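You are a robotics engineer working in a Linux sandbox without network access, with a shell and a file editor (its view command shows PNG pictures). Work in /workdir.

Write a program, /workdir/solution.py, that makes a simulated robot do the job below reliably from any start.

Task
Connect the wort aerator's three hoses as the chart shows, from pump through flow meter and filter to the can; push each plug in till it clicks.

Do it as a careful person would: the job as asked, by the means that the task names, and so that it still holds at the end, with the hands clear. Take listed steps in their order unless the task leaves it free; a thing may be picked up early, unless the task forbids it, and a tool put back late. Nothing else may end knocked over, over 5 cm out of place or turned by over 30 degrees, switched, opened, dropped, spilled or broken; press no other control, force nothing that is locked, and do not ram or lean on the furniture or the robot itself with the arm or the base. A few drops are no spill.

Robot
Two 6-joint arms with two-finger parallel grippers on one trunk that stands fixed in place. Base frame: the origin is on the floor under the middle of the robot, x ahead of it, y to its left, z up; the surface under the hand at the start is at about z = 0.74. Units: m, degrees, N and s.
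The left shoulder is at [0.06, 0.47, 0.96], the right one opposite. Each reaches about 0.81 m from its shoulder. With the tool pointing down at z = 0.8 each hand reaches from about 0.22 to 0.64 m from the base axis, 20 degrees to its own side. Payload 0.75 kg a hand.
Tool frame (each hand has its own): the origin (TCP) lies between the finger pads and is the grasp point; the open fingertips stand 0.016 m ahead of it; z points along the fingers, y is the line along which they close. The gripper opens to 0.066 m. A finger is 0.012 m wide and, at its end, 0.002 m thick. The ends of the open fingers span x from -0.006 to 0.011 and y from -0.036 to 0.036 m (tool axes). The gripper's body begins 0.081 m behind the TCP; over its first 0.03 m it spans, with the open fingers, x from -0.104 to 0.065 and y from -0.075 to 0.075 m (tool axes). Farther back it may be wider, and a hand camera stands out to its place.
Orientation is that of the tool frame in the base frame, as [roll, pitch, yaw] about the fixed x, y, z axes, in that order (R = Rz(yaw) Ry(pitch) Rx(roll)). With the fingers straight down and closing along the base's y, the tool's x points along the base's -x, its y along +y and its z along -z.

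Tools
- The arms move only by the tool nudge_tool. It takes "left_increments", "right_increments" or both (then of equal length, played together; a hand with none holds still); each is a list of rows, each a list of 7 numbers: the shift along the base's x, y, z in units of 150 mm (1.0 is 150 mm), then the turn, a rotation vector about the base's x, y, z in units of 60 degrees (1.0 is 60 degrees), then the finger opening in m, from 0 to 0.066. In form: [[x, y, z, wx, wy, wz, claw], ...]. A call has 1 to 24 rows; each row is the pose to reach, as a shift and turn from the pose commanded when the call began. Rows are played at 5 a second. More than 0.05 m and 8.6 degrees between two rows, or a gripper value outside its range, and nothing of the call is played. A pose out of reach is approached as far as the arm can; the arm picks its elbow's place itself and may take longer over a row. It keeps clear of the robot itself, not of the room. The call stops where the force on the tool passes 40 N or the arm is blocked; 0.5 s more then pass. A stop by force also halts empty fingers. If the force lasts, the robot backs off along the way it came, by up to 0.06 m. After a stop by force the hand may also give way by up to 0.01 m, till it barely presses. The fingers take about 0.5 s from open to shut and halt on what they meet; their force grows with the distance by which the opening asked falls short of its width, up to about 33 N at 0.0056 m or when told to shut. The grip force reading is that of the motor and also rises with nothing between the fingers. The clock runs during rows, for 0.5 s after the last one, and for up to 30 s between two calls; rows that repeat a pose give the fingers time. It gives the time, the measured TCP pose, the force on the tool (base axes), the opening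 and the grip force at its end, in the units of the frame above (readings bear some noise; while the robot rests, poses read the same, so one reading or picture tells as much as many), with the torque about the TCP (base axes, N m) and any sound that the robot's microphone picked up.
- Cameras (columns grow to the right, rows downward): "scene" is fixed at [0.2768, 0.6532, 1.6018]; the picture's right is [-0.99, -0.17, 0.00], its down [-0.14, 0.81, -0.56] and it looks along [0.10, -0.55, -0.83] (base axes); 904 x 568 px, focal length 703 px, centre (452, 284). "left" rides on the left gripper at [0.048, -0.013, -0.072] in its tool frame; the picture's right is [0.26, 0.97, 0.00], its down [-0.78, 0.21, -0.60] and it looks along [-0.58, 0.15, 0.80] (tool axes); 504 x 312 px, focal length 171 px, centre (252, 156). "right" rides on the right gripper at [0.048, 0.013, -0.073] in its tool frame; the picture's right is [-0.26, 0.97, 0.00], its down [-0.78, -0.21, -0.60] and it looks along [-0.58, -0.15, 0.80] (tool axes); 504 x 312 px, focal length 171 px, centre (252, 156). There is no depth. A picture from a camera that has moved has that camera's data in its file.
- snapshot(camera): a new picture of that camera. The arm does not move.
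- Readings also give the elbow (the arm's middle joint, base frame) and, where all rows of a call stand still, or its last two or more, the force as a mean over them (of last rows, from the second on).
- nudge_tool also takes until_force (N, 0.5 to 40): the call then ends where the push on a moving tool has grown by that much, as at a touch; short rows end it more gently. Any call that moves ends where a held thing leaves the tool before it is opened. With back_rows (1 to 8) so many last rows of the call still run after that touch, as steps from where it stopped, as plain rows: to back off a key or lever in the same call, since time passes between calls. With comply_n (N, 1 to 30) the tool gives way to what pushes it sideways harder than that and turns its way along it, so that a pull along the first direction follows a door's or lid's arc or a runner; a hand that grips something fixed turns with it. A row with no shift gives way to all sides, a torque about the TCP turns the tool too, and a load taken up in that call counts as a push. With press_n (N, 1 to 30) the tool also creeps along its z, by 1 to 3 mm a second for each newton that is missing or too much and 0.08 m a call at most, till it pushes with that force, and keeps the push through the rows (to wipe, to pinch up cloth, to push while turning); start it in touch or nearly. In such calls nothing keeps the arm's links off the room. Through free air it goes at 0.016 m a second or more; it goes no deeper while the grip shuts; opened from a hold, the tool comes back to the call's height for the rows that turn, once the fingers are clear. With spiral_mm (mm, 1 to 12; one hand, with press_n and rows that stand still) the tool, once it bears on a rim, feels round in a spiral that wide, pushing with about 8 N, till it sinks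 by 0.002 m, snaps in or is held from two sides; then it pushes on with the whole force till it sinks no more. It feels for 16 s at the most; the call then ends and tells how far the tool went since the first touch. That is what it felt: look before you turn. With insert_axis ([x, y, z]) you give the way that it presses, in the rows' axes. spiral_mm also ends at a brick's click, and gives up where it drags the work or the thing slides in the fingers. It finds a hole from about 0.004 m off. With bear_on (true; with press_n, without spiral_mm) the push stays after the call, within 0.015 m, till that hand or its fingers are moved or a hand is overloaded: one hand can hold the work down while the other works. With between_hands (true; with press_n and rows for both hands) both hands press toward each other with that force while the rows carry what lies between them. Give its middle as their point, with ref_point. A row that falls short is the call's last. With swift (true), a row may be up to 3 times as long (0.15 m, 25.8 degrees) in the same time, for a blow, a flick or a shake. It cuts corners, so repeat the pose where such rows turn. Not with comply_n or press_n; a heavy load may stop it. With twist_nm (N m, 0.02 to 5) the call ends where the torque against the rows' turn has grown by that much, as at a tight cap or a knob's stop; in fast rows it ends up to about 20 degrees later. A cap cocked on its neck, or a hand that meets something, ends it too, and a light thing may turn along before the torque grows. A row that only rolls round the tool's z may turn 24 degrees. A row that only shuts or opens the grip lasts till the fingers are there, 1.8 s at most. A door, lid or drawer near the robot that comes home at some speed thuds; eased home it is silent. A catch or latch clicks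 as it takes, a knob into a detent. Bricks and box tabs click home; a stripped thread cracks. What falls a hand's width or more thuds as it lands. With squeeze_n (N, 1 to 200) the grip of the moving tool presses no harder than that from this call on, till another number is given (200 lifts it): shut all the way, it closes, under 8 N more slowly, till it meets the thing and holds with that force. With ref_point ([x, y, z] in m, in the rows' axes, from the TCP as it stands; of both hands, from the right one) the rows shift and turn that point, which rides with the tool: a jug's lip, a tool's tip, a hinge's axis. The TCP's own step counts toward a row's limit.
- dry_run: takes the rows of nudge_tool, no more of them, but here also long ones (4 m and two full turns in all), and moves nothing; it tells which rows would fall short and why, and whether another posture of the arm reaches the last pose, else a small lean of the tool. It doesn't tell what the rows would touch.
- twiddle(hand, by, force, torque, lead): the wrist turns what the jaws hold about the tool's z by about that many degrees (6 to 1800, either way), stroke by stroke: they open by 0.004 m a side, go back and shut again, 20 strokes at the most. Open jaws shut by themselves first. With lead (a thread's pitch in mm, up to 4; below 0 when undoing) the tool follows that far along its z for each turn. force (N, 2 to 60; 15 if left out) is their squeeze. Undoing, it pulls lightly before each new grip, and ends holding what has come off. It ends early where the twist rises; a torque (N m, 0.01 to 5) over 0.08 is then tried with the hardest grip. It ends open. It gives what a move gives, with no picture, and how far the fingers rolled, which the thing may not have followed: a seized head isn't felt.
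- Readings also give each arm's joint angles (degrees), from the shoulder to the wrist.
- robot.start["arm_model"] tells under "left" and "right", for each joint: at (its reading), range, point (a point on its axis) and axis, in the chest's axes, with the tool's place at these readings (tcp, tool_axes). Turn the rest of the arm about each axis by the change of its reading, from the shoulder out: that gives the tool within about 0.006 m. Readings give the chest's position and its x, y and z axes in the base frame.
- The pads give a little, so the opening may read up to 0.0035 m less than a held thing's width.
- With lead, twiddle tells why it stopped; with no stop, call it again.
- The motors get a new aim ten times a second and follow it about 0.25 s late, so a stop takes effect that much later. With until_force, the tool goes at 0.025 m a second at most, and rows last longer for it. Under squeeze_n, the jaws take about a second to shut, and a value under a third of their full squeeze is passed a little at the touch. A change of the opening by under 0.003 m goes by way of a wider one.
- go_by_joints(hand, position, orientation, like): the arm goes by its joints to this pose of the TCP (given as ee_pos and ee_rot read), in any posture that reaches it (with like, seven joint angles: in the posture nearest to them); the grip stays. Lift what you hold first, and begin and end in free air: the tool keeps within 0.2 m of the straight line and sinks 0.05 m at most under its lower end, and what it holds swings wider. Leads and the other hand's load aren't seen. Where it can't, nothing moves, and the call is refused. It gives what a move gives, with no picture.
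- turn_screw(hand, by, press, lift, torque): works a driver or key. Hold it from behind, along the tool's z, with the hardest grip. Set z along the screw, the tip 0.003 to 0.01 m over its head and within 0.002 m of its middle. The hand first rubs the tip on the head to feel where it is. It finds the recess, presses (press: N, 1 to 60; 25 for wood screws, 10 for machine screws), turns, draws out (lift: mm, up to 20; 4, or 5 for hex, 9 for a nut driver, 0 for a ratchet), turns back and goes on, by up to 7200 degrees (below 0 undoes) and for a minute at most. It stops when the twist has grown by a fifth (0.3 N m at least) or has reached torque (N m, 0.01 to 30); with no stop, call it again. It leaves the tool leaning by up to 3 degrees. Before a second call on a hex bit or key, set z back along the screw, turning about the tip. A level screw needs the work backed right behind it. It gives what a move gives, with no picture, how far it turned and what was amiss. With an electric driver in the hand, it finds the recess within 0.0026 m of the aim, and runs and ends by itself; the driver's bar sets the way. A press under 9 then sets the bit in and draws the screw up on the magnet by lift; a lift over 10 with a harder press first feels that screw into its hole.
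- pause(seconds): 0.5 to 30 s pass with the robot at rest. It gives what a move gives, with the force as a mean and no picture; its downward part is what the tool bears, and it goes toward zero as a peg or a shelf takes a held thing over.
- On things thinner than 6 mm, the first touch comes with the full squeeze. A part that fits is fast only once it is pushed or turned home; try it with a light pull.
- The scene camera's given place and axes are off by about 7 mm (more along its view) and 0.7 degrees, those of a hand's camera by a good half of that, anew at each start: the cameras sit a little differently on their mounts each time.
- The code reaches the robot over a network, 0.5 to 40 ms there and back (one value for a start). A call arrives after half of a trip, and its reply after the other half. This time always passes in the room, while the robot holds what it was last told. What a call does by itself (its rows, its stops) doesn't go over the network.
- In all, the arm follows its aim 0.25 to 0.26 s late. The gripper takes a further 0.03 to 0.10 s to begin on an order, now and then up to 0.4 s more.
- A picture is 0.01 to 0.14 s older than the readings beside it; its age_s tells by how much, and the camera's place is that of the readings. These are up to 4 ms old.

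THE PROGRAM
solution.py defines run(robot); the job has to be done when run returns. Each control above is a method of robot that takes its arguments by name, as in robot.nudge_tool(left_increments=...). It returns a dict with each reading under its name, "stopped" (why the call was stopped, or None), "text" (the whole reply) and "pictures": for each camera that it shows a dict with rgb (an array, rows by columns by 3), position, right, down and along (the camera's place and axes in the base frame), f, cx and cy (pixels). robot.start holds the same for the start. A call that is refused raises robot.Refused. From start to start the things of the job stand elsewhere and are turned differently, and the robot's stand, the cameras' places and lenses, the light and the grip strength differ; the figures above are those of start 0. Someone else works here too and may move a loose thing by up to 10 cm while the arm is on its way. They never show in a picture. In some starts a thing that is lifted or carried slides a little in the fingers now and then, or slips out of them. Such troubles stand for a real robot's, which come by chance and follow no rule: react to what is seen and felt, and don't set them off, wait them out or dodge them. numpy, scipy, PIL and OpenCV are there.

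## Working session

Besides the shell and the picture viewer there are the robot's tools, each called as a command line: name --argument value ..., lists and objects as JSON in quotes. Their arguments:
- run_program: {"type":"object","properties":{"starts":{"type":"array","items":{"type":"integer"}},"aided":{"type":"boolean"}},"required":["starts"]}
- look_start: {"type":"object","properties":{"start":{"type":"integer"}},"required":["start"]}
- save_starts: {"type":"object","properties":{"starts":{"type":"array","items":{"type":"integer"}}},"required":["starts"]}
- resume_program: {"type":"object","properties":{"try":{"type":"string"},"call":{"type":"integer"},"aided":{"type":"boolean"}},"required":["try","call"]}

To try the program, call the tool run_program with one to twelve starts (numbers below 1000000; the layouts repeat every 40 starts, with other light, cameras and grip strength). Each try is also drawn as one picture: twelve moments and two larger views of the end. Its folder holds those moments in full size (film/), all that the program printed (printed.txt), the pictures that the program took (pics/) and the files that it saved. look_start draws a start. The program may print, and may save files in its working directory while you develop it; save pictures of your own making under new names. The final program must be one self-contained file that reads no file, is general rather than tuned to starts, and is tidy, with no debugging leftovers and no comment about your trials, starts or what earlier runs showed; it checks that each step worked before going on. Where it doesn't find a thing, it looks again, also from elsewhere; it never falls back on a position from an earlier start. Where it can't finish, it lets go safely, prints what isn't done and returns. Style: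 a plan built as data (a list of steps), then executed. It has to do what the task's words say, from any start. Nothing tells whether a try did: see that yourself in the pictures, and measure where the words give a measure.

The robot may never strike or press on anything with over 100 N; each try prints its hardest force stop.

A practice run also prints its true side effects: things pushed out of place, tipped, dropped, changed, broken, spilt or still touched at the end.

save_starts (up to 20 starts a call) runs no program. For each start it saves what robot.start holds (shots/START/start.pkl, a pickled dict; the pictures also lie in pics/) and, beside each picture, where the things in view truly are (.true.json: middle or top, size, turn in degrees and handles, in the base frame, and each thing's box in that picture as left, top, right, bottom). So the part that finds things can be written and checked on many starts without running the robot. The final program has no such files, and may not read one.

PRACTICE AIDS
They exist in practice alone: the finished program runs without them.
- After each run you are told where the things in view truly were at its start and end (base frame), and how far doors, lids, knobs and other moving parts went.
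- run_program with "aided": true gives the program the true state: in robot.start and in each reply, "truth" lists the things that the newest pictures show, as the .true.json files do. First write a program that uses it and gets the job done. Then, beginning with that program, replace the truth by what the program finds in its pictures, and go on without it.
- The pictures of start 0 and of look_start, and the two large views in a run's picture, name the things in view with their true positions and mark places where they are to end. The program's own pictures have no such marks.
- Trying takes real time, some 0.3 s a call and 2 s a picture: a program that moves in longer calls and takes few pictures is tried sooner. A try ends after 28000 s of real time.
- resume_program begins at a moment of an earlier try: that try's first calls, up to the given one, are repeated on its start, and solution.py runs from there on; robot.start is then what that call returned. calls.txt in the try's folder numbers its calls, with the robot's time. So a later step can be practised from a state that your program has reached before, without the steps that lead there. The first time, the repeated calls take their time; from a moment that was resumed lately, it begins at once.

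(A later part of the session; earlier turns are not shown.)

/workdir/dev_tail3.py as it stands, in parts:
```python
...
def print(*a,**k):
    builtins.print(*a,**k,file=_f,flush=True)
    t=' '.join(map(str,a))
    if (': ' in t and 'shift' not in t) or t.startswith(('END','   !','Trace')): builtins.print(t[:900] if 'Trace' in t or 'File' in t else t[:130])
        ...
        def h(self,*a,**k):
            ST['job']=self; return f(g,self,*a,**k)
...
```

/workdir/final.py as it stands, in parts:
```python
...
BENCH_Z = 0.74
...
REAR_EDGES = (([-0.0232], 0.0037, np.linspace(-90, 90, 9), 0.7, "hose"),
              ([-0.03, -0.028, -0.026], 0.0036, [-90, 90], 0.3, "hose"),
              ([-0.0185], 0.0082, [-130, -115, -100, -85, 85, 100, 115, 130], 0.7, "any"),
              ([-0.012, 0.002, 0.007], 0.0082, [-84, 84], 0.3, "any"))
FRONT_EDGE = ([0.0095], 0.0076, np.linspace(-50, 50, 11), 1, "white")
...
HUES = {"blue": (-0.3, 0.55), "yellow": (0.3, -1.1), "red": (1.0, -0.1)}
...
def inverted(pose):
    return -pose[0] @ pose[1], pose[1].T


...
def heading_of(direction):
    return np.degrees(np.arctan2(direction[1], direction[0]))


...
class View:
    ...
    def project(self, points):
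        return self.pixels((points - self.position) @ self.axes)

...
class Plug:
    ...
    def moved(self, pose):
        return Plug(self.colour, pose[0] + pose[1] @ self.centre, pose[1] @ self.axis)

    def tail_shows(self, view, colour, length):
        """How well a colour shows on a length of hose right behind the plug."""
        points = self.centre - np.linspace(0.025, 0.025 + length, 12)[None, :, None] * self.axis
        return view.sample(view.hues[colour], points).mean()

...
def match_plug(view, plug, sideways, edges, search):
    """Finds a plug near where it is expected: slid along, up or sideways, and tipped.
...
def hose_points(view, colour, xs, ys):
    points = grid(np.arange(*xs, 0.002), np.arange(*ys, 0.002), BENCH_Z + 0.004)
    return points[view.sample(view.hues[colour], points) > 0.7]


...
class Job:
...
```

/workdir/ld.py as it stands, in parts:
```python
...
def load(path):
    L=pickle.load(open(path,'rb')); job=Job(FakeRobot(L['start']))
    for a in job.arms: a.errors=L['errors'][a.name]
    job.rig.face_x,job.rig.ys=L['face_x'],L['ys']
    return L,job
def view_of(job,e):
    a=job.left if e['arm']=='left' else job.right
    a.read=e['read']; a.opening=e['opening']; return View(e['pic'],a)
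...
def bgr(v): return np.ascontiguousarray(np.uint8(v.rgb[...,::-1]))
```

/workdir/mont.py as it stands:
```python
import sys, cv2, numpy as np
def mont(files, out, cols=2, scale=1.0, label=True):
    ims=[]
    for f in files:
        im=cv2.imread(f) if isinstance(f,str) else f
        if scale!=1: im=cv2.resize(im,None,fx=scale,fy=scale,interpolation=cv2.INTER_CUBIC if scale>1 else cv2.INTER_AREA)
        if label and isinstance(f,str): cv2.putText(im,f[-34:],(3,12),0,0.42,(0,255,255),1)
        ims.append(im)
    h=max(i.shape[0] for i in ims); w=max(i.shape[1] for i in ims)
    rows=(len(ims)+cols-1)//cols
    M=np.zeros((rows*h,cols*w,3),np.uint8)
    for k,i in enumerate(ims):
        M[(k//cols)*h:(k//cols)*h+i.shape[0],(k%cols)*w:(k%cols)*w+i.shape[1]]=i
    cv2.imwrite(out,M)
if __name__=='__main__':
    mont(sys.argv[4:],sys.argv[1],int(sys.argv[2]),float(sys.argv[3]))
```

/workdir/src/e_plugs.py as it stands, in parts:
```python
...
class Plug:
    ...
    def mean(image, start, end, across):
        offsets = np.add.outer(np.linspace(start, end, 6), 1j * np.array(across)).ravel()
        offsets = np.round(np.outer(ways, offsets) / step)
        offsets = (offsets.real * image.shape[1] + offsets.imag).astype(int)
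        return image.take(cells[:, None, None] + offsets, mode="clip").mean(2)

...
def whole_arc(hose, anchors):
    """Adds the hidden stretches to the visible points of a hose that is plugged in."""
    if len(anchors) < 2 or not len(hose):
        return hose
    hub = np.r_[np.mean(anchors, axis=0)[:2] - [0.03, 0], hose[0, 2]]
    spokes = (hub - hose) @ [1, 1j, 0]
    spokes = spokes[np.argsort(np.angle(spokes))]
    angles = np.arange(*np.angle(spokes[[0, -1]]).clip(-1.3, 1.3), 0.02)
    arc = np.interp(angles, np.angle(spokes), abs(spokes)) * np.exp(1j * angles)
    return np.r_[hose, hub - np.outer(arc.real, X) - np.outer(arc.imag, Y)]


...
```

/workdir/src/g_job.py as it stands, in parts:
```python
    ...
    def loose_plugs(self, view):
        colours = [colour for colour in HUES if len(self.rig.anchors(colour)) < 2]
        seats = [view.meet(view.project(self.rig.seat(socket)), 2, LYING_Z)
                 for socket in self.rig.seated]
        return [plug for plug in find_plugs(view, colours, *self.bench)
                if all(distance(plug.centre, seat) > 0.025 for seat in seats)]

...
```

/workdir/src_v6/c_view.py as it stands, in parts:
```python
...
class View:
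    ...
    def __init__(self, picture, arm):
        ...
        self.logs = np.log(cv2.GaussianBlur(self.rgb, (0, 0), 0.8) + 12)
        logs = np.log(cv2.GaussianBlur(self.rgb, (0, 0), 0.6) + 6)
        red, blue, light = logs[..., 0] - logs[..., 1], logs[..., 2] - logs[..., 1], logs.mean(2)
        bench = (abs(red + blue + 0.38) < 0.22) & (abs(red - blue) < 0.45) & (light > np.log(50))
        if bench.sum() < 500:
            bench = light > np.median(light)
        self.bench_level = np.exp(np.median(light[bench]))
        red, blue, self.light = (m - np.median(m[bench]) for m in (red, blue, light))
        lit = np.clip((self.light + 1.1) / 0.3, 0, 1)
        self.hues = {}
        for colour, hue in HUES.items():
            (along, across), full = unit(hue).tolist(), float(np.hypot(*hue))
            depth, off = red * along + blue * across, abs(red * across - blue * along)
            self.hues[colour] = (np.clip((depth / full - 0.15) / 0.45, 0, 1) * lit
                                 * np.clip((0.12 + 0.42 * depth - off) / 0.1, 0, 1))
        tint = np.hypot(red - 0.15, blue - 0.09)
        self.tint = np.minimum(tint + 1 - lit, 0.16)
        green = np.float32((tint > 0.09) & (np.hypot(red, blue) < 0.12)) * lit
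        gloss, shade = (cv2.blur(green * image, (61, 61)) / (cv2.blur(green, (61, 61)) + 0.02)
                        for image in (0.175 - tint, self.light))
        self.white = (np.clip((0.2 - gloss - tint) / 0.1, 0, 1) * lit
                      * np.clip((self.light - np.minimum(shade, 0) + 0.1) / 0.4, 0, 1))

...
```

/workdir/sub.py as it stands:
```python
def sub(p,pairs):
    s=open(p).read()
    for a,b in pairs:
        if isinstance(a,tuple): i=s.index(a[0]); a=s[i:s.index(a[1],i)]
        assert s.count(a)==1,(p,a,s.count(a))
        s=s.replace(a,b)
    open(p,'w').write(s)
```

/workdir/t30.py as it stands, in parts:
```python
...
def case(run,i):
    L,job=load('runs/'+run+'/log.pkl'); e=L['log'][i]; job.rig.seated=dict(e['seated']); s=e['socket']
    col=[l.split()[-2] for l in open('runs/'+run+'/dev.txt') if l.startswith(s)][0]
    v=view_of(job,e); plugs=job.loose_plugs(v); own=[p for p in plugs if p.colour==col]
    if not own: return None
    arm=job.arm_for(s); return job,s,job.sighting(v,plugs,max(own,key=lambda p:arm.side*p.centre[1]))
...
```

run_program --starts '[167,169,173,175,176,177,179,180,181,182,183,184]'

```text
start 167: the program ran to its end; ended at 513 s after 307 calls; force stops 0; side effects: none; picture: runs/056_start167/film.png
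truly, at the start (base frame, m): yellow hose middle [0.395, 0.206, 0.744]; hose plug middle [0.429, 0.466, 0.748], turned 174.0 degrees; hose plug middle [0.384, -0.055, 0.748], turned -4.0 degrees; red hose middle [0.517, 0.009, 0.746]; hose plug middle [0.549, 0.267, 0.748], turned 178.0 degrees; hose plug middle [0.525, -0.251, 0.748], turned 4.0 degrees; blue hose middle [0.491, 0.104, 0.744]; hose plug middle [0.456, 0.363, 0.748], turned -170.0 degrees; hose plug middle [0.551, -0.15, 0.748], turned 9.0 degrees
truly, at the end (base frame, m): yellow hose middle [0.448, -0.016, 0.766]; hose plug middle [0.556, 0.155, 0.79], turned 89.0 degrees; hose plug middle [0.556, -0.19, 0.789], turned -106.0 degrees; red hose middle [0.446, 0.203, 0.761]; hose plug middle [0.556, 0.37, 0.79], turned 90.0 degrees; hose plug middle [0.556, 0.04, 0.79], turned 97.0 degrees; blue hose middle [0.432, 0.1, 0.762]; hose plug middle [0.556, 0.225, 0.79], turned 94.0 degrees; hose plug middle [0.556, -0.03, 0.79], turned 94.0 degrees
  made way pump OUT
END t=513 6 snaps 6 pics 55 cpu 66

start 169: the program ran to its end; ended at 427 s after 257 calls; force stops 0; side effects: none; picture: runs/056_start169/film.png
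truly, at the start (base frame, m): yellow hose middle [0.279, 0.25, 0.744]; hose plug middle [0.338, 0.504, 0.748], turned 171.0 degrees; hose plug middle [0.261, -0.009, 0.748], turned 177.0 degrees; red hose middle [0.391, 0.122, 0.744]; hose plug middle [0.394, 0.384, 0.748], turned -178.0 degrees; hose plug middle [0.412, -0.139, 0.748], turned 2.0 degrees; blue hose middle [0.31, 0.047, 0.744]; hose plug middle [0.383, 0.293, 0.748], turned -23.0 degrees; hose plug middle [0.309, -0.211, 0.748], turned -178.0 degrees
truly, at the end (base frame, m): yellow hose middle [0.347, -0.015, 0.768]; hose plug middle [0.456, 0.155, 0.79], turned 89.0 degrees; hose plug middle [0.456, -0.19, 0.79], turned -95.0 degrees; red hose middle [0.344, 0.207, 0.766]; hose plug middle [0.456, 0.37, 0.79], turned 89.0 degrees; hose plug middle [0.456, 0.04, 0.79], turned 89.0 degrees; blue hose middle [0.333, 0.094, 0.76]; hose plug middle [0.456, 0.225, 0.79], turned -86.0 degrees; hose plug middle [0.456, -0.03, 0.79], turned 102.0 degrees
  held:  [-9.1 -0.6  7.6] pitch 1.7
END t=427 6 snaps 6 pics 50 cpu 46

start 173: the program ran to its end; ended at 448 s after 269 calls; force stops 0; side effects: none; picture: runs/056_start173/film.png
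truly, at the start (base frame, m): yellow hose middle [0.323, 0.091, 0.744]; hose plug middle [0.351, 0.351, 0.748], turned 176.0 degrees; hose plug middle [0.318, -0.171, 0.748], turned -3.0 degrees; red hose middle [0.493, 0.003, 0.744]; hose plug middle [0.446, 0.26, 0.748], turned -168.0 degrees; hose plug middle [0.563, -0.25, 0.748], turned 14.0 degrees; blue hose middle [0.378, -0.003, 0.744]; hose plug middle [0.397, 0.258, 0.748], turned 178.0 degrees; hose plug middle [0.381, -0.265, 0.748], turned -1.0 degrees
truly, at the end (base frame, m): yellow hose middle [0.448, -0.166, 0.767]; hose plug middle [0.556, 0.005, 0.79], turned -88.0 degrees; hose plug middle [0.556, -0.34, 0.79], turned -91.0 degrees; red hose middle [0.446, 0.056, 0.762]; hose plug middle [0.556, 0.22, 0.79], turned 83.0 degrees; hose plug middle [0.556, -0.11, 0.79], turned -87.0 degrees; blue hose middle [0.432, -0.052, 0.762]; hose plug middle [0.556, 0.075, 0.79], turned -84.0 degrees; hose plug middle [0.556, -0.18, 0.79], turned 95.0 degrees; funnel lid middle [0.405, 0.65, 0.752], turned -90.0 degrees
END t=448 6 snaps 6 pics 57 cpu 46

start 175: the program ran to its end; ended at 420 s after 257 calls; force stops 0; side effects: none; picture: runs/056_start175/film.png
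truly, at the start (base frame, m): yellow hose middle [0.367, 0.17, 0.744]; hose plug middle [0.335, -0.09, 0.748], turned -9.0 degrees; red hose middle [0.54, 0.015, 0.744]; hose plug middle [0.557, 0.276, 0.748], turned 178.0 degrees; hose plug middle [0.544, -0.247, 0.748], turned -1.0 degrees; blue hose middle [0.47, -0.016, 0.744]; hose plug middle [0.49, 0.245, 0.748], turned 177.0 degrees; hose plug middle [0.473, -0.278, 0.748], turned -2.0 degrees
truly, at the end (base frame, m): yellow hose middle [0.447, -0.065, 0.769]; hose plug middle [0.556, 0.105, 0.79], turned 97.0 degrees; hose plug middle [0.556, -0.24, 0.79], turned -89.0 degrees; red hose middle [0.444, 0.158, 0.765]; hose plug middle [0.556, 0.32, 0.79], turned 88.0 degrees; hose plug middle [0.556, -0.01, 0.79], turned 114.0 degrees; blue hose middle [0.433, 0.044, 0.761]; hose plug middle [0.556, 0.175, 0.79], turned -78.0 degrees; hose plug middle [0.556, -0.08, 0.79], turned 90.0 degrees
END t=420 6 snaps 6 pics 50 cpu 45

start 176: the program ran to its end; ended at 585 s after 332 calls; force stops 0; side effects: none; picture: runs/056_start176/film.png
truly, at the start (base frame, m): yellow hose middle [0.33, 0.081, 0.744]; hose plug middle [0.384, 0.337, 0.748], turned 170.0 degrees; hose plug middle [0.3, -0.179, 0.748], turned -8.0 degrees; red hose middle [0.446, 0.07, 0.744]; hose plug middle [0.459, 0.331, 0.748], turned 179.0 degrees; hose plug middle [0.455, -0.192, 0.748], turned 0.0 degrees; blue hose middle [0.488, -0.021, 0.744]; hose plug middle [0.508, 0.24, 0.748], turned 177.0 degrees; hose plug middle [0.491, -0.283, 0.748], turned -2.0 degrees
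truly, at the end (base frame, m): yellow hose middle [0.397, -0.116, 0.768]; hose plug middle [0.506, 0.055, 0.79], turned -83.0 degrees; hose plug middle [0.506, -0.29, 0.79], turned -93.0 degrees; red hose middle [0.382, -0.002, 0.762]; hose plug middle [0.506, 0.125, 0.79], turned -90.0 degrees; hose plug middle [0.506, -0.13, 0.79], turned 97.0 degrees; blue hose middle [0.395, 0.103, 0.763]; hose plug middle [0.506, 0.269, 0.79], turned 92.0 degrees; hose plug middle [0.506, -0.06, 0.79], turned -99.0 degrees
END t=585 6 snaps 6 pics 57 cpu 90

start 177: the program ran to its end; ended at 422 s after 256 calls; force stops 0; side effects: none; picture: runs/056_start177/film.png
truly, at the start (base frame, m): yellow hose middle [0.269, 0.018, 0.744]; hose plug middle [0.269, 0.28, 0.748], turned -178.0 degrees; hose plug middle [0.293, -0.242, 0.748], turned 4.0 degrees; red hose middle [0.329, -0.004, 0.744]; hose plug middle [0.342, 0.257, 0.748], turned 179.0 degrees; hose plug middle [0.339, -0.266, 0.748], turned 1.0 degrees; blue hose middle [0.446, -0.022, 0.744]; hose plug middle [0.449, 0.239, 0.748], turned -179.0 degrees; hose plug middle [0.466, -0.283, 0.748], turned 2.0 degrees
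truly, at the end (base frame, m): yellow hose middle [0.397, -0.216, 0.768]; hose plug middle [0.506, -0.045, 0.79], turned -85.0 degrees; hose plug middle [0.506, -0.39, 0.79], turned -90.0 degrees; red hose middle [0.382, -0.103, 0.762]; hose plug middle [0.506, 0.025, 0.79], turned -88.0 degrees; hose plug middle [0.506, -0.23, 0.79], turned 90.0 degrees; blue hose middle [0.396, 0.005, 0.763]; hose plug middle [0.506, 0.17, 0.79], turned -85.0 degrees; hose plug middle [0.506, -0.16, 0.79], turned -91.0 degrees
END t=422 6 snaps 6 pics 50 cpu 43

start 179: the program ran to its end; ended at 1261 s after 723 calls; force stops 0; side effects: none; picture: runs/056_start179/film.png
truly, at the start (base frame, m): yellow hose middle [0.428, 0.081, 0.744]; hose plug middle [0.394, 0.338, 0.748], turned 175.0 degrees; hose plug middle [0.483, -0.17, 0.748], turned -1.0 degrees; red hose middle [0.345, 0.002, 0.746]; hose plug middle [0.437, 0.241, 0.748], turned 172.0 degrees; hose plug middle [0.343, -0.248, 0.748], turned 17.0 degrees; blue hose middle [0.421, -0.067, 0.746]; hose plug middle [0.449, 0.192, 0.748], turned -3.0 degrees; hose plug middle [0.418, -0.328, 0.748], turned -4.0 degrees
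truly, at the end (base frame, m): yellow hose middle [0.443, -0.086, 0.763]; hose plug middle [0.556, 0.075, 0.79], turned -82.0 degrees; hose plug middle [0.556, -0.18, 0.79], turned 92.0 degrees; red hose middle [0.451, -0.153, 0.766]; hose plug middle [0.556, 0.005, 0.79], turned 88.0 degrees; hose plug middle [0.556, -0.34, 0.79], turned 95.0 degrees; blue hose middle [0.446, 0.055, 0.762]; hose plug middle [0.556, 0.22, 0.79], turned 86.0 degrees; hose plug middle [0.556, -0.11, 0.79], turned -94.0 degrees
plug into can AIR: the plug does not show in the right fingers
plug into can AIR: the plug does not show in the right fingers
plug into can AIR: the plug does not show in the right fingers
plug into can AIR: the plug does not show in the right fingers
plug into can AIR: the plug does not show in the right fingers
plug into can AIR: the plug does not show in the right fingers
plug into can AIR: the plug does not show in the right fingers
plug into can AIR: the plug does not show in the right fingers
plug into can AIR: the plug does not show in the right fingers
plug into can AIR: the plug does not show in the right fingers
plug into can AIR: the plug does not show in the right fingers
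plug into can AIR: the plug does not show in the right fingers
plug into can AIR: the plug does not show in the right fingers
END t=1261 6 snaps 6 pics 101 cpu 145

start 180: the program ran to its end; ended at 427 s after 255 calls; force stops 0; side effects: none; picture: runs/056_start180/film.png
truly, at the start (base frame, m): yellow hose middle [0.32, 0.139, 0.744]; hose plug middle [0.323, 0.401, 0.748], turned -179.0 degrees; hose plug middle [0.339, -0.122, 0.748], turned 3.0 degrees; red hose middle [0.413, 0.131, 0.744]; hose plug middle [0.37, 0.389, 0.748], turned -169.0 degrees; hose plug middle [0.478, -0.123, 0.748], turned 13.0 degrees; blue hose middle [0.381, 0.052, 0.744]; hose plug middle [0.354, 0.312, 0.748], turned -172.0 degrees; hose plug middle [0.431, -0.205, 0.748], turned 9.0 degrees
truly, at the end (base frame, m): yellow hose middle [0.397, -0.066, 0.767]; hose plug middle [0.506, 0.105, 0.79], turned -65.0 degrees; hose plug middle [0.506, -0.24, 0.79], turned -92.0 degrees; red hose middle [0.396, 0.156, 0.762]; hose plug middle [0.506, 0.32, 0.79], turned 85.0 degrees; hose plug middle [0.506, -0.01, 0.79], turned 92.0 degrees; blue hose middle [0.382, 0.046, 0.762]; hose plug middle [0.506, 0.175, 0.79], turned -83.0 degrees; hose plug middle [0.506, -0.08, 0.79], turned 92.0 degrees
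END t=427 6 snaps 6 pics 50 cpu 46

start 181: the program ran to its end; ended at 432 s after 268 calls; force stops 0; side effects: none; picture: runs/056_start181/film.png
truly, at the start (base frame, m): yellow hose middle [0.451, 0.154, 0.744]; hose plug middle [0.441, 0.416, 0.748], turned -176.0 degrees; hose plug middle [0.484, -0.106, 0.748], turned 6.0 degrees; red hose middle [0.325, 0.06, 0.744]; hose plug middle [0.316, 0.321, 0.748], turned -176.0 degrees; hose plug middle [0.356, -0.2, 0.748], turned 5.0 degrees; blue hose middle [0.436, -0.012, 0.745]; hose plug middle [0.507, 0.239, 0.748], turned 171.0 degrees; hose plug middle [0.385, -0.268, 0.748], turned -14.0 degrees
truly, at the end (base frame, m): yellow hose middle [0.445, 0.156, 0.763]; hose plug middle [0.556, 0.32, 0.79], turned 88.0 degrees; hose plug middle [0.556, -0.01, 0.79], turned 91.0 degrees; red hose middle [0.448, -0.066, 0.768]; hose plug middle [0.556, 0.105, 0.79], turned 81.0 degrees; hose plug middle [0.556, -0.24, 0.79], turned -94.0 degrees; blue hose middle [0.432, 0.045, 0.762]; hose plug middle [0.556, 0.175, 0.79], turned -70.0 degrees; hose plug middle [0.556, -0.08, 0.79], turned 93.0 degrees
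END t=432 6 snaps 6 pics 51 cpu 44

start 182: the program ran to its end; ended at 411 s after 248 calls; force stops 0; side effects: none; picture: runs/056_start182/film.png
truly, at the start (base frame, m): yellow hose middle [0.295, 0.086, 0.744]; hose plug middle [0.321, 0.347, 0.748], turned 176.0 degrees; hose plug middle [0.291, -0.175, 0.748], turned -2.0 degrees; red hose middle [0.474, 0.023, 0.744]; hose plug middle [0.485, 0.284, 0.748], turned 179.0 degrees; hose plug middle [0.486, -0.239, 0.748], turned 1.0 degrees; blue hose middle [0.38, 0.059, 0.744]; hose plug middle [0.36, 0.32, 0.748], turned -174.0 degrees; hose plug middle [0.423, -0.199, 0.748], turned 7.0 degrees
truly, at the end (base frame, m): yellow hose middle [0.398, -0.116, 0.768]; hose plug middle [0.506, 0.055, 0.79], turned -88.0 degrees; red hose middle [0.396, 0.105, 0.762]; hose plug middle [0.506, 0.27, 0.79], turned 87.0 degrees; hose plug middle [0.506, -0.06, 0.79], turned -92.0 degrees; blue hose middle [0.382, -0.003, 0.762]; hose plug middle [0.506, 0.125, 0.79], turned -89.0 degrees; hose plug middle [0.506, -0.13, 0.79], turned 89.0 degrees
END t=411 6 snaps 6 pics 50 cpu 45

start 183: the program ran to its end; ended at 470 s after 291 calls; force stops 0; side effects: none; picture: runs/056_start183/film.png
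truly, at the start (base frame, m): yellow hose middle [0.313, 0.227, 0.744]; hose plug middle [0.339, 0.488, 0.748], turned 11.0 degrees; hose plug middle [0.317, -0.035, 0.748], turned -177.0 degrees; red hose middle [0.521, 0.171, 0.744]; hose plug middle [0.543, 0.431, 0.748], turned 177.0 degrees; hose plug middle [0.522, -0.091, 0.748], turned -1.0 degrees; blue hose middle [0.34, 0.102, 0.744]; hose plug middle [0.38, 0.359, 0.748], turned 165.0 degrees; hose plug middle [0.348, -0.159, 0.748], turned 1.0 degrees
truly, at the end (base frame, m): yellow hose middle [0.431, 0.099, 0.763]; hose plug middle [0.556, 0.225, 0.79], turned -90.0 degrees; hose plug middle [0.556, -0.03, 0.79], turned 119.0 degrees; red hose middle [0.446, 0.205, 0.762]; hose plug middle [0.556, 0.37, 0.79], turned 90.0 degrees; hose plug middle [0.556, 0.039, 0.79], turned 99.0 degrees; blue hose middle [0.448, -0.016, 0.768]; hose plug middle [0.556, 0.155, 0.79], turned 87.0 degrees; hose plug middle [0.556, -0.19, 0.79], turned -92.0 degrees
END t=470 6 snaps 6 pics 56 cpu 50

start 184: the program ran to its end; ended at 478 s after 282 calls; force stops 0; side effects: none; picture: runs/056_start184/film.png
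truly, at the start (base frame, m): yellow hose middle [0.413, 0.146, 0.744]; hose plug middle [0.483, 0.399, 0.748], turned 169.0 degrees; hose plug middle [0.367, -0.112, 0.748], turned -4.0 degrees; red hose middle [0.523, -0.039, 0.744]; hose plug middle [0.524, 0.223, 0.748], turned -178.0 degrees; hose plug middle [0.544, -0.3, 0.748], turned 3.0 degrees; blue hose middle [0.382, 0.081, 0.746]; hose plug middle [0.358, 0.33, 0.748], turned 173.0 degrees; hose plug middle [0.469, -0.158, 0.748], turned 6.0 degrees
truly, at the end (base frame, m): yellow hose middle [0.431, 0.047, 0.764]; hose plug middle [0.556, 0.175, 0.79], turned -84.0 degrees; hose plug middle [0.556, -0.08, 0.79], turned -110.0 degrees; red hose middle [0.446, 0.156, 0.762]; hose plug middle [0.556, 0.32, 0.79], turned 89.0 degrees; hose plug middle [0.556, -0.01, 0.79], turned -91.0 degrees; blue hose middle [0.45, -0.065, 0.763]; hose plug middle [0.556, 0.105, 0.79], turned 89.0 degrees; hose plug middle [0.556, -0.24, 0.79], turned -98.0 degrees
END t=478 6 snaps 6 pics 52 cpu 62
```

```bash
cd /workdir && sed -n '/^can AIR/,/^pump/p' runs/056_start179/dev.txt | grep -v "gentle\|zs\|does not" | cut -c1-110 | head -50; cat > t44.py <<'EOF'
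from ld import *
import sys
L,job=load('runs/'+sys.argv[1]+'/log.pkl'); ims=[]
for i,e in enumerate(L['log']):
    if e['tag']!='gate' or e['socket']!=sys.argv[2]: continue
    v=view_of(job,e); held=Plug(*e['held']).moved(v.hand)
    seen,shown=match_plug(v,held,v.hand[1][:,1],(*REAR_EDGES,FRONT_EDGE),Job.IN_FINGERS)
    t=seen.tail_shows(v,seen.colour,0.008); h=seen.moved(inverted(v.hand))
    print(i,shown.round(2),'tail %.2f'%t,(1000*(h.centre-e['held'][1])).round(1),'pitch %.0f'%np.degrees(h.axis@np.cross(e['held'][2],Y)))
    im=cv2.resize(bgr(v),None,fx=3,fy=3)
    for p in v.project(seen.centre-np.linspace(0.025,0.033,5)[:,None]*seen.axis): cv2.circle(im,tuple(int(3*k+1) for k in p),2,(255,255,0),-1)
    c=(3*v.project(held.centre)).astype(int); ims.append(im[max(c[1]-160,0):c[1]+200,c[0]-180:c[0]+180])
mont(ims[:4]+ims[-4:],'view/a.png',4,1)
EOF
python t44.py 056_start179 "can AIR"
```

```text
can AIR red t=329
  take t=356 right r8 [-226.7 -486.1] h-118 t32 r0 o30 off [2.3 0.5 2.2] w 14.7 F 32
  set down [-226.7 -486.1] h-118
  take t=414 right r8 [-227.8 -583.7] h-97 t32 r0 o30 off [-0.6  0.9  2. ] w 14.4 F 34
  set down [-227.8 -583.7] h-97
  take t=465 right r8 [-231.6 -585.3] h-97 t32 r0 o30 off [1.4 1.4 2.2] w 14.6 F 33
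  set down [-231.6 -585.3] h-97
  shift: t=502 can AIR [-232.7 -590.9] h-96 True
  plan [-130.  -579.8] room 45
  take t=540 right r3 [-226.1 -551.7] h-110 t10 r0 o24 off [-2.8  1.7  0.5] w 3.7 F 33
  set down [-137.6 -540.8] h-89
  take t=572 right r8 [-137.1 -581.6] h-74 t32 r0 o30 off [3.8 1.8 1.8] w 14.5 F 33
  set down [-137.1 -581.6] h-74
  take t=613 right r8 [-137.7 -585.1] h-74 t32 r0 o30 off [0.9 0.  2.1] w 14.6 F 33
  set down [-137.7 -585.1] h-74
  shift: t=644 can AIR [-140.1 -588.6] h-74 True
  plan [-110.  -499.8] room 45
  take t=673 right r3 [-148.6 -549.8] h-87 t10 r0 o24 off [ 1.6 -0.1  0.5] w 3.9 F 33
  set down [-117.9 -460.8] h-87
  take t=703 right r8 [ -74.  -523.3] h-34 t32 r0 o30 off [ 1.1 -0.   1.6] w 14.4 F 33
  set down [ -74.  -523.3] h-34
  take t=740 right r8 [ -69.5 -528.1] h-24 t32 r0 o30 off [2.4 2.4 1.8] w 14.6 F 33
  set down [ -69.5 -528.1] h-24
  shift: t=764 can AIR [ -64.5 -531.4] h-21 True
  plan [ -86.9 -454.6] room 25
  take t=786 right r3 [-100.9 -515.4] h-36 t10 r0 o24 off [-0.1 -1.4 -0. ] w 3.6 F 33
  set down [-123.3 -438.6] h-36
  take t=816 right r8 [ -46.2 -524.7] h-33 t32 r0 o30 off [ 1.1 -0.5  3.6] w 14.2 F 33
  set down [ -46.2 -524.7] h-33
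  take t=854 right r8 [ -45.1 -525.6] h-27 t32 r0 o30 off [ 0.7 -0.9  1.8] w 14.2 F 33
  set down [ -45.1 -525.6] h-27
  shift: t=881 can AIR [ -41.9 -527.3] h-26 True
  plan [-130.  -559.8] room 45
  take t=910 right r3 [ -76.9 -508.2] h-38 t10 r0 o24 off [1.5 1.7 0.3] w 3.8 F 33
  set down [-154.1 -528. ] h-62
  take t=940 right r8 [-134.6 -567.9] h-50 t32 r0 o30 off [2.1 2.  1.7] w 14.4 F 33
  set down [-134.6 -567.9] h-50
  shift: t=966 can AIR [-133.4 -573.3] h-48 True
  plan [ -70.  -499.8] room 45
  take t=996 right r3 [-164.4 -523. ] h-69 t10 r0 o24 off [-3.2 -1.6  0.5] w 4.0 F 33
  set down [ -99.7 -448.6] h-70
  take t=1028 right r8 [ -43.6 -505.5] h-25 t32 r0 o30 off [4.9 0.9 2.1] w 14.7 F 34
  set down [ -43.6 -505.5] h-25
  take t=1066 right r8 [ -43.8 -509.4] h-14 t32 r0 o30 off [1.7 2.4 3.1] w 14.3 F 33
  set down [ -43.8 -509.4] h-14
  shift: t=1091 can AIR [ -40.1 -511.2] h-12 True
  plan [-110.  -579.8] room 45
  take t=1122 right r3 [ -96.  -491.2] h-33 t10 r0 o24 off [1.5 0.3 0.3] w 3.6 F 33
  set down [-141.4 -529.4] h-72
  take t=1155 right r8 [-120.9 -585. ] h-60 t32 r0 o30 off [0.1 0.6 1.8] w 14.4 F 33
42 [0.47 0.5  0.41 0.41 0.62] tail 0.30 [-0.  -0.6 -0.2] pitch 0
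45 [0.48 0.49 0.45 0.4  0.62] tail 0.15 [-0.4 -0.6 -0.1] pitch -1
48 [0.48 0.48 0.46 0.37 0.62] tail 0.26 [ 0.2 -0.6 -0.8] pitch -1
53 [0.48 0.5  0.44 0.39 0.62] tail 0.47 [-1.7 -0.9  1.4] pitch -1
56 [0.48 0.5  0.41 0.41 0.61] tail 0.37 [-0.7 -0.6 -0.5] pitch -1
61 [0.48 0.49 0.4  0.41 0.62] tail 0.25 [-0.5 -0.6 -0.3] pitch -1
64 [0.48 0.49 0.41 0.41 0.63] tail 0.15 [-0.2 -0.8 -0.1] pitch -1
69 [0.48 0.48 0.4  0.41 0.6 ] tail 0.24 [-0.4 -0.3 -0. ] pitch -1
72 [0.48 0.49 0.43 0.38 0.62] tail 0.24 [-1.1 -0.5  0.6] pitch -1
77 [0.48 0.49 0.45 0.4  0.62] tail 0.32 [-0.8 -0.4  0.4] pitch -1
82 [0.47 0.48 0.41 0.38 0.59] tail 0.48 [-0.2 -0.1 -0.5] pitch -2
85 [0.48 0.49 0.39 0.41 0.62] tail 0.17 [-1.7 -0.3  0.6] pitch -1
90 [0.48 0.5  0.46 0.4  0.63] tail 0.40 [-0.4 -0.3  0.5] pitch -1
93 [0.47 0.5  0.42 0.41 0.59] tail 0.62 [ 1.9 -0.6 -1.4] pitch -1
```

View /workdir/view/a.png

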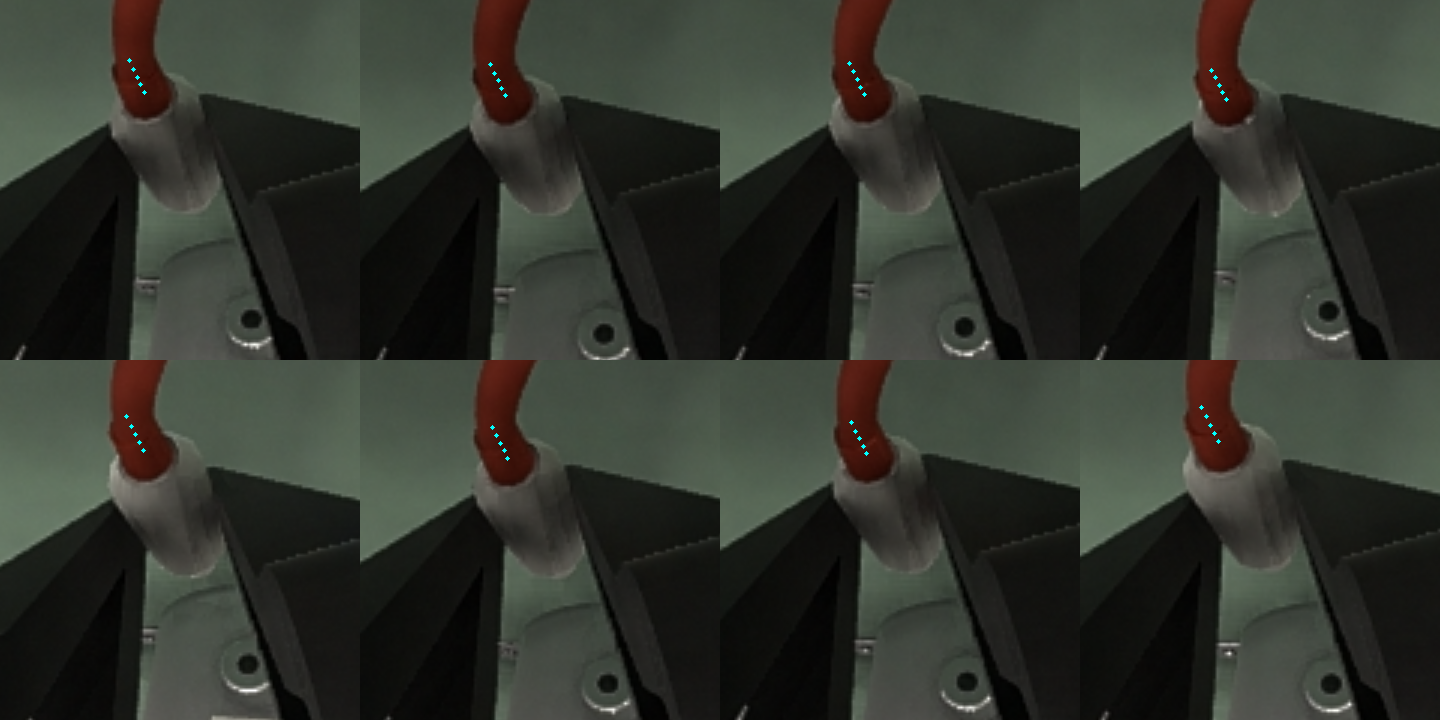

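```bash
cd /workdir && cat > t45.py <<'EOF'
from ld import *
import sys,multiprocessing as mp
def work(p):
    L,job=load(p); G=[]; S=[]; n=0
    for i,e in enumerate(L['log']):
        job.rig.seated=dict(e['seated'])
        if e['tag']=='gate':
            v=view_of(job,e); held=Plug(*e['held']).moved(v.hand)
            seen,shown=match_plug(v,held,v.hand[1][:,1],(*REAR_EDGES,FRONT_EDGE),Job.IN_FINGERS)
            G.append((p[5:17],i,seen.colour,shown[0],seen.tail_shows(v,seen.colour,0.008),max(seen.tail_shows(v,c,0.008) for c in HUES if c!=seen.colour)))
        elif i>=12 and e['tag'] in('','hover') and i%2==0 and n<10:
            n+=1; v=view_of(job,e)
            S.append((p[5:17],i,[(q.colour,q.centre,heading_of(q.axis)) for q in job.loose_plugs(v)],[len(hose_points(v,c,*job.bench)) for c in HUES]))
    return G,S
if __name__=='__main__':
    with mp.Pool(2) as P: R=P.map(work,sorted(glob.glob('runs/05[56]_*/log.pkl')))
    G=[g for r in R for g in r[0]]; S=[s for r in R for s in r[1]]
    pickle.dump((G,S),open(sys.argv[1],'wb'))
    for g in sorted(G,key=lambda g:g[4])[:22]: print('%s %d %s %.2f %.2f %.2f'%g)
    print(len(G),'min shown',sorted(round(g[3],2) for g in G)[:6],'other',sorted(round(float(g[5]),2) for g in G)[-4:])
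EOF
export OMP_NUM_THREADS=1 OPENBLAS_NUM_THREADS=1; python t45.py a.pkl | tail -10; cat > ed.py <<'EOF'
from sub import sub
sub('src/c_view.py',[
('''        lit = np.clip((self.light + 1.1) / 0.3, 0, 1)
        self.hues = {}
''','''        self.hues = {}
'''),
('''            self.hues[colour] = (np.clip((depth / full - 0.15) / 0.45, 0, 1) * lit
                                 * np.clip((0.12 + 0.42 * depth - off) / 0.1, 0, 1))
''','''            self.hues[colour] = (np.clip((depth / full - 0.15) / 0.45, 0, 1)
                                 * np.clip((self.light + 0.5 * depth + 1) / 0.3, 0, 1)
                                 * np.clip((0.12 + 0.42 * depth - off) / 0.1, 0, 1))
        lit = np.clip((self.light + 1.1) / 0.3, 0, 1)
''')])
EOF
python ed.py; python t45.py b.pkl | sed -n '1,6p;23p'; cat > t46.py <<'EOF'
import pickle,numpy as np
A=pickle.load(open('a.pkl','rb'))[1]; B=pickle.load(open('b.pkl','rb'))[1]; n=0
for a,b in zip(A,B):
    for tag,P,Q in (('lost',a[2],b[2]),('new',b[2],a[2])):
        for p in P:
            n+=1
            if not any(p[0]==q[0] and np.linalg.norm(p[1]-q[1])<0.003 for q in Q): print(a[:2],tag,p[0],p[1].round(3))
print(n//2,np.percentile([np.subtract(b[3],a[3]) for a,b in zip(A,B)],[0,5,50,95,100],axis=0))
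EOF
python t46.py
```

```text
055_start193 50 red 0.46 0.52 0.00
056_start179 93 red 0.47 0.62 0.00
056_start184 20 red 0.47 0.95 0.00
055_start168 25 red 0.45 0.97 0.00
055_start178 36 red 0.49 0.98 0.00
055_start172 43 red 0.45 0.98 0.00
055_start161 21 red 0.46 0.98 0.00
056_start183 23 red 0.46 0.98 0.00
055_start168 26 red 0.44 0.99 0.00
165 min shown [np.float64(0.38), np.float64(0.39), np.float64(0.39), np.float64(0.39), np.float64(0.39), np.float64(0.39)] other [0.0, 0.0, 0.0, 0.0]
056_start179 64 red 0.48 0.98 0.00
055_start161 21 red 0.46 1.00 0.00
055_start161 25 red 0.47 1.00 0.00
055_start161 32 yellow 0.54 1.00 0.00
055_start161 36 yellow 0.54 1.00 0.00
055_start161 40 blue 0.40 1.00 0.00
165 min shown [np.float64(0.38), np.float64(0.39), np.float64(0.39), np.float64(0.39), np.float64(0.39), np.float64(0.39)] other [0.0, 0.0, 0.0, 0.0]
783 [[  0.     0.     0.  ]
 [  0.     0.     0.  ]
 [ 54.5    0.     0.  ]
 [166.3    2.05   9.  ]
 [421.    85.   128.  ]]
```

```bash
cd /workdir && cat > ed.py <<'EOF'
from sub import sub
sub('src/e_plugs.py',[
(('    if len(anchors) < 2 or not len(hose):','    angles = np.arange(*np.angle'),'''    if len(anchors) < 2:
        return hose
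    hub = np.r_[np.mean(anchors, axis=0)[:2] - [0.03, 0], BENCH_Z + 0.004]
    spokes = np.array(sorted((hub - hose[hose[:, 0] < hub[0]]) @ [1, 1j, 0], key=np.angle))
    if not len(spokes):
        return hose
''')])
EOF
python ed.py; cat t26.py | head -30; cat > t47.py <<'EOF'
from t36 import *
ims=[]
for run,i in (('056_start179',36),('056_start183',40),('056_start177',39),('056_start184',38)):
    L,job=load('runs/'+run+'/log.pkl'); i=[k for k,e in enumerate(L['log']) if e['socket']=='filter OUT'][0]
    job,s,si=case(run,i); v=si.views[0]; im=cv2.resize(bgr(v),None,fx=1.5,fy=1.5)
    for P,c in ((si.fast,(255,0,255)),(si.loose,(0,255,255))):
        for p in v.project(P): cv2.circle(im,(int(1.5*p[0]),int(1.5*p[1])),0,c,-1)
    ims.append(im)
mont(ims,'view/a.png',2,1)
EOF
python t47.py
```

```text
from ld import *
import sys
from multiprocessing import Pool
cv2.setNumThreads(1)
R=pickle.load(open('surveys.pkl','rb'))
L=pickle.load(open('runs/034_start27/log.pkl','rb')); R.append(dict(run='034_start27',L=dict(L,log=L['log'][:12],calls=None)))
K=float(sys.argv[1])
def work(r):
    job=Job(FakeRobot(r['L']['start'])); rig=job.rig
    rng=np.random.default_rng(abs(hash(r['run'])+int(K*10))%2**31)
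    d={a:K*Arm.ERROR_SPREAD[:6]*rng.normal(size=6) for a in job.arms}
    views=[view_of(job,e) for e in r['L']['log'][:12]]
    for v in views: v.joints=v.joints+d[v.arm]; v.locate()
    looks=[(v,find_sockets(v,np.arange(*ROW_RANGE,0.05))) for v in views[:2]]
    mouths=[v.meet(p,2,SOCKET_Z) for v,px in looks for p in px]
    fx=rig.face_x=np.median([m[0] for m in mouths] or [0])
    ys=[m[1] for m in mouths if abs(m[0]-fx)<0.05]; row=len(ys)>=5 and np.ptp(ys)>0.35
    looks+=[(v,find_sockets(v,fx+np.array([-0.025,0,0.025]))) for v in views[2:]]
    heels={a:find_heels([v for v,_ in looks if v.arm is a]) for a in job.arms}
    ok=rig.measure(looks,heels)
    if ok:
        dd=np.array([rig.ys[s]-rig.ys['pump OUT'] for s in SOCKETS])-[0,-.145,-.215,-.33,-.40,-.56]
        out='%.1f fx%+.0f e%.1f'%(1000*abs(dd).max(),1000*(fx-rig.face_x),max(abs(a.errors/Arm.ERROR_SPREAD).max() for a in job.arms))
        if not K and r['L']['ys']: out+=' d%.1f'%(1000*(rig.face_x-r['L']['face_x']))
    else: out='FAIL'
    return r['run'].replace('_start','/')+(' ' if row else ' NOROW ')+out
if __name__=='__main__':
  with Pool(2) as P: print(' | '.join(P.map(work,R,1)))
```

View /workdir/view/a.png

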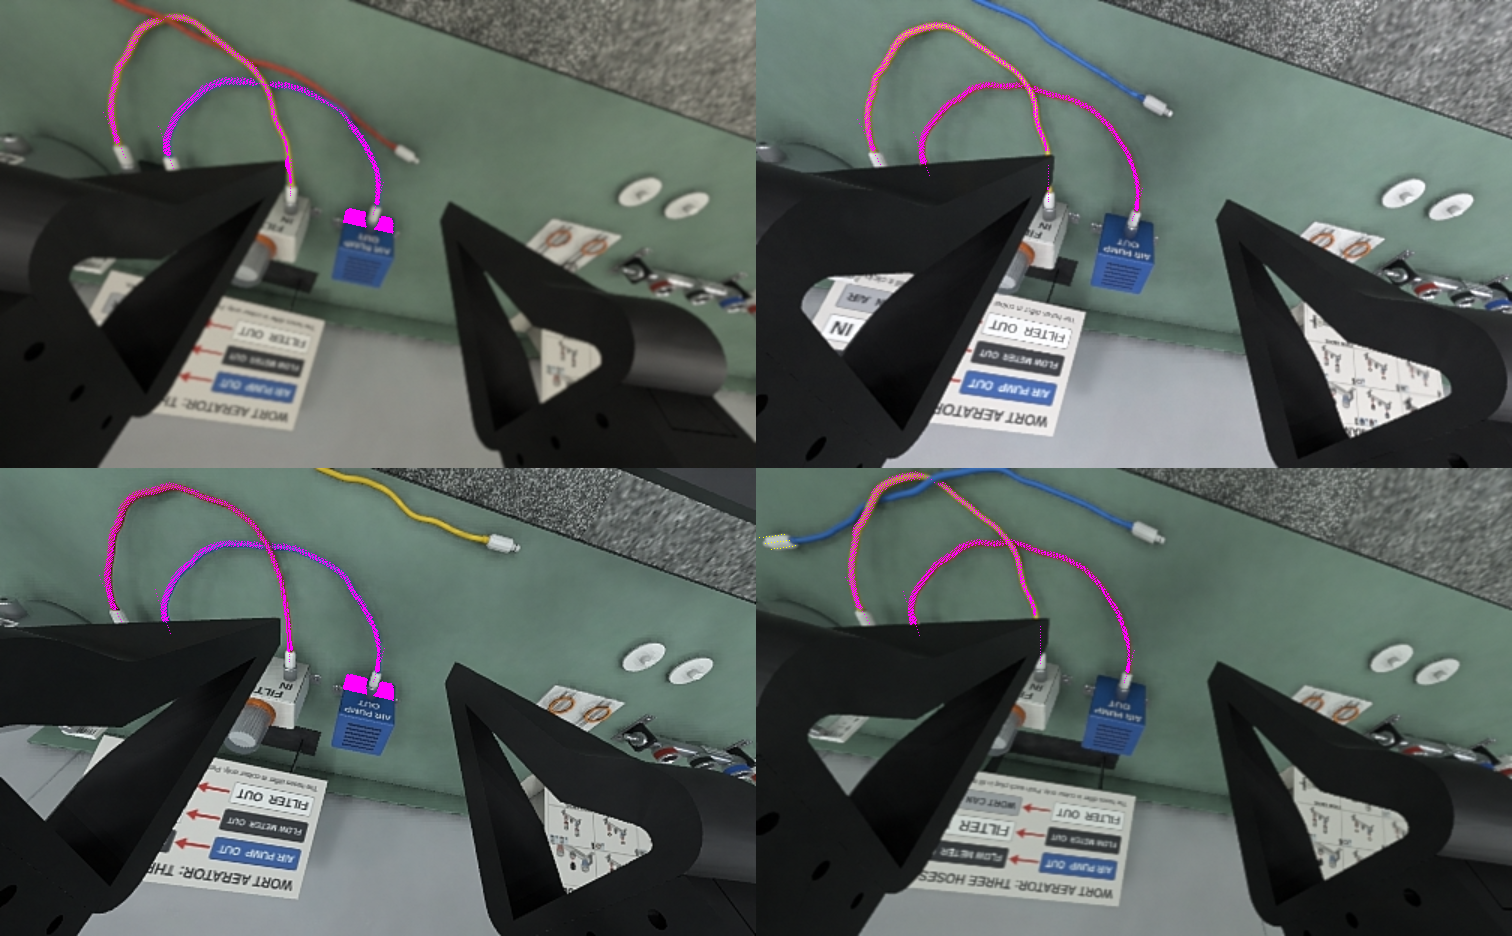

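```bash
cd /workdir && cat build.sh && sh build.sh && wc -l final.py solution.py && awk 'length>100' final.py | wc -l && ls
```

```text
cd /workdir && cat src/[a-g]_*.py > final.py && cat final.py dev_tail3.py > solution.py && python -c "import solution"
  1581 final.py
  1678 solution.py
  3259 total
0
a.pkl
an1.py
an2.py
b.pkl
base.py
build.sh
cal1.py
cal2.py
cal3.py
cal4.py
cands.pkl
col1.py
des1.py
dev.txt
dev_exp.py
dev_fault.py
dev_tail1.py
dev_tail2.py
dev_tail3.py
e1.py
ed.py
exp1.py
exp1full.py
final.py
first_plugs.pkl
geo.py
held.py
kin.py
ld.py
mont.py
obs.pkl
obs2.pkl
pics
rigs.py
runs
see1.py
see2.py
shots
sock1.py
sol_v1.py
solution.py
src
src_v1
src_v2
src_v3
src_v4
src_v5
src_v6
st.py
start0
sub.py
surveys.pkl
t1.py
t10.py
t11.py
t12.py
t13.py
t14.py
t15.py
t16.py
t17.py
t18.py
t19.py
t2.py
t20.py
t21.py
t22.py
t23.py
t24.py
t25.py
t26.py
t27.py
t28.py
t29.py
t3.py
t30.py
t31.py
t32.py
t33.py
t34.py
t35.py
t36.py
t37.py
t38.py
t39.py
t4.py
t40.py
t41.py
t42.py
t43.py
t44.py
t45.py
t46.py
t47.py
t5.py
t6.py
t7.py
t8.py
t9.py
tip1.py
view
zoomlog.py
```

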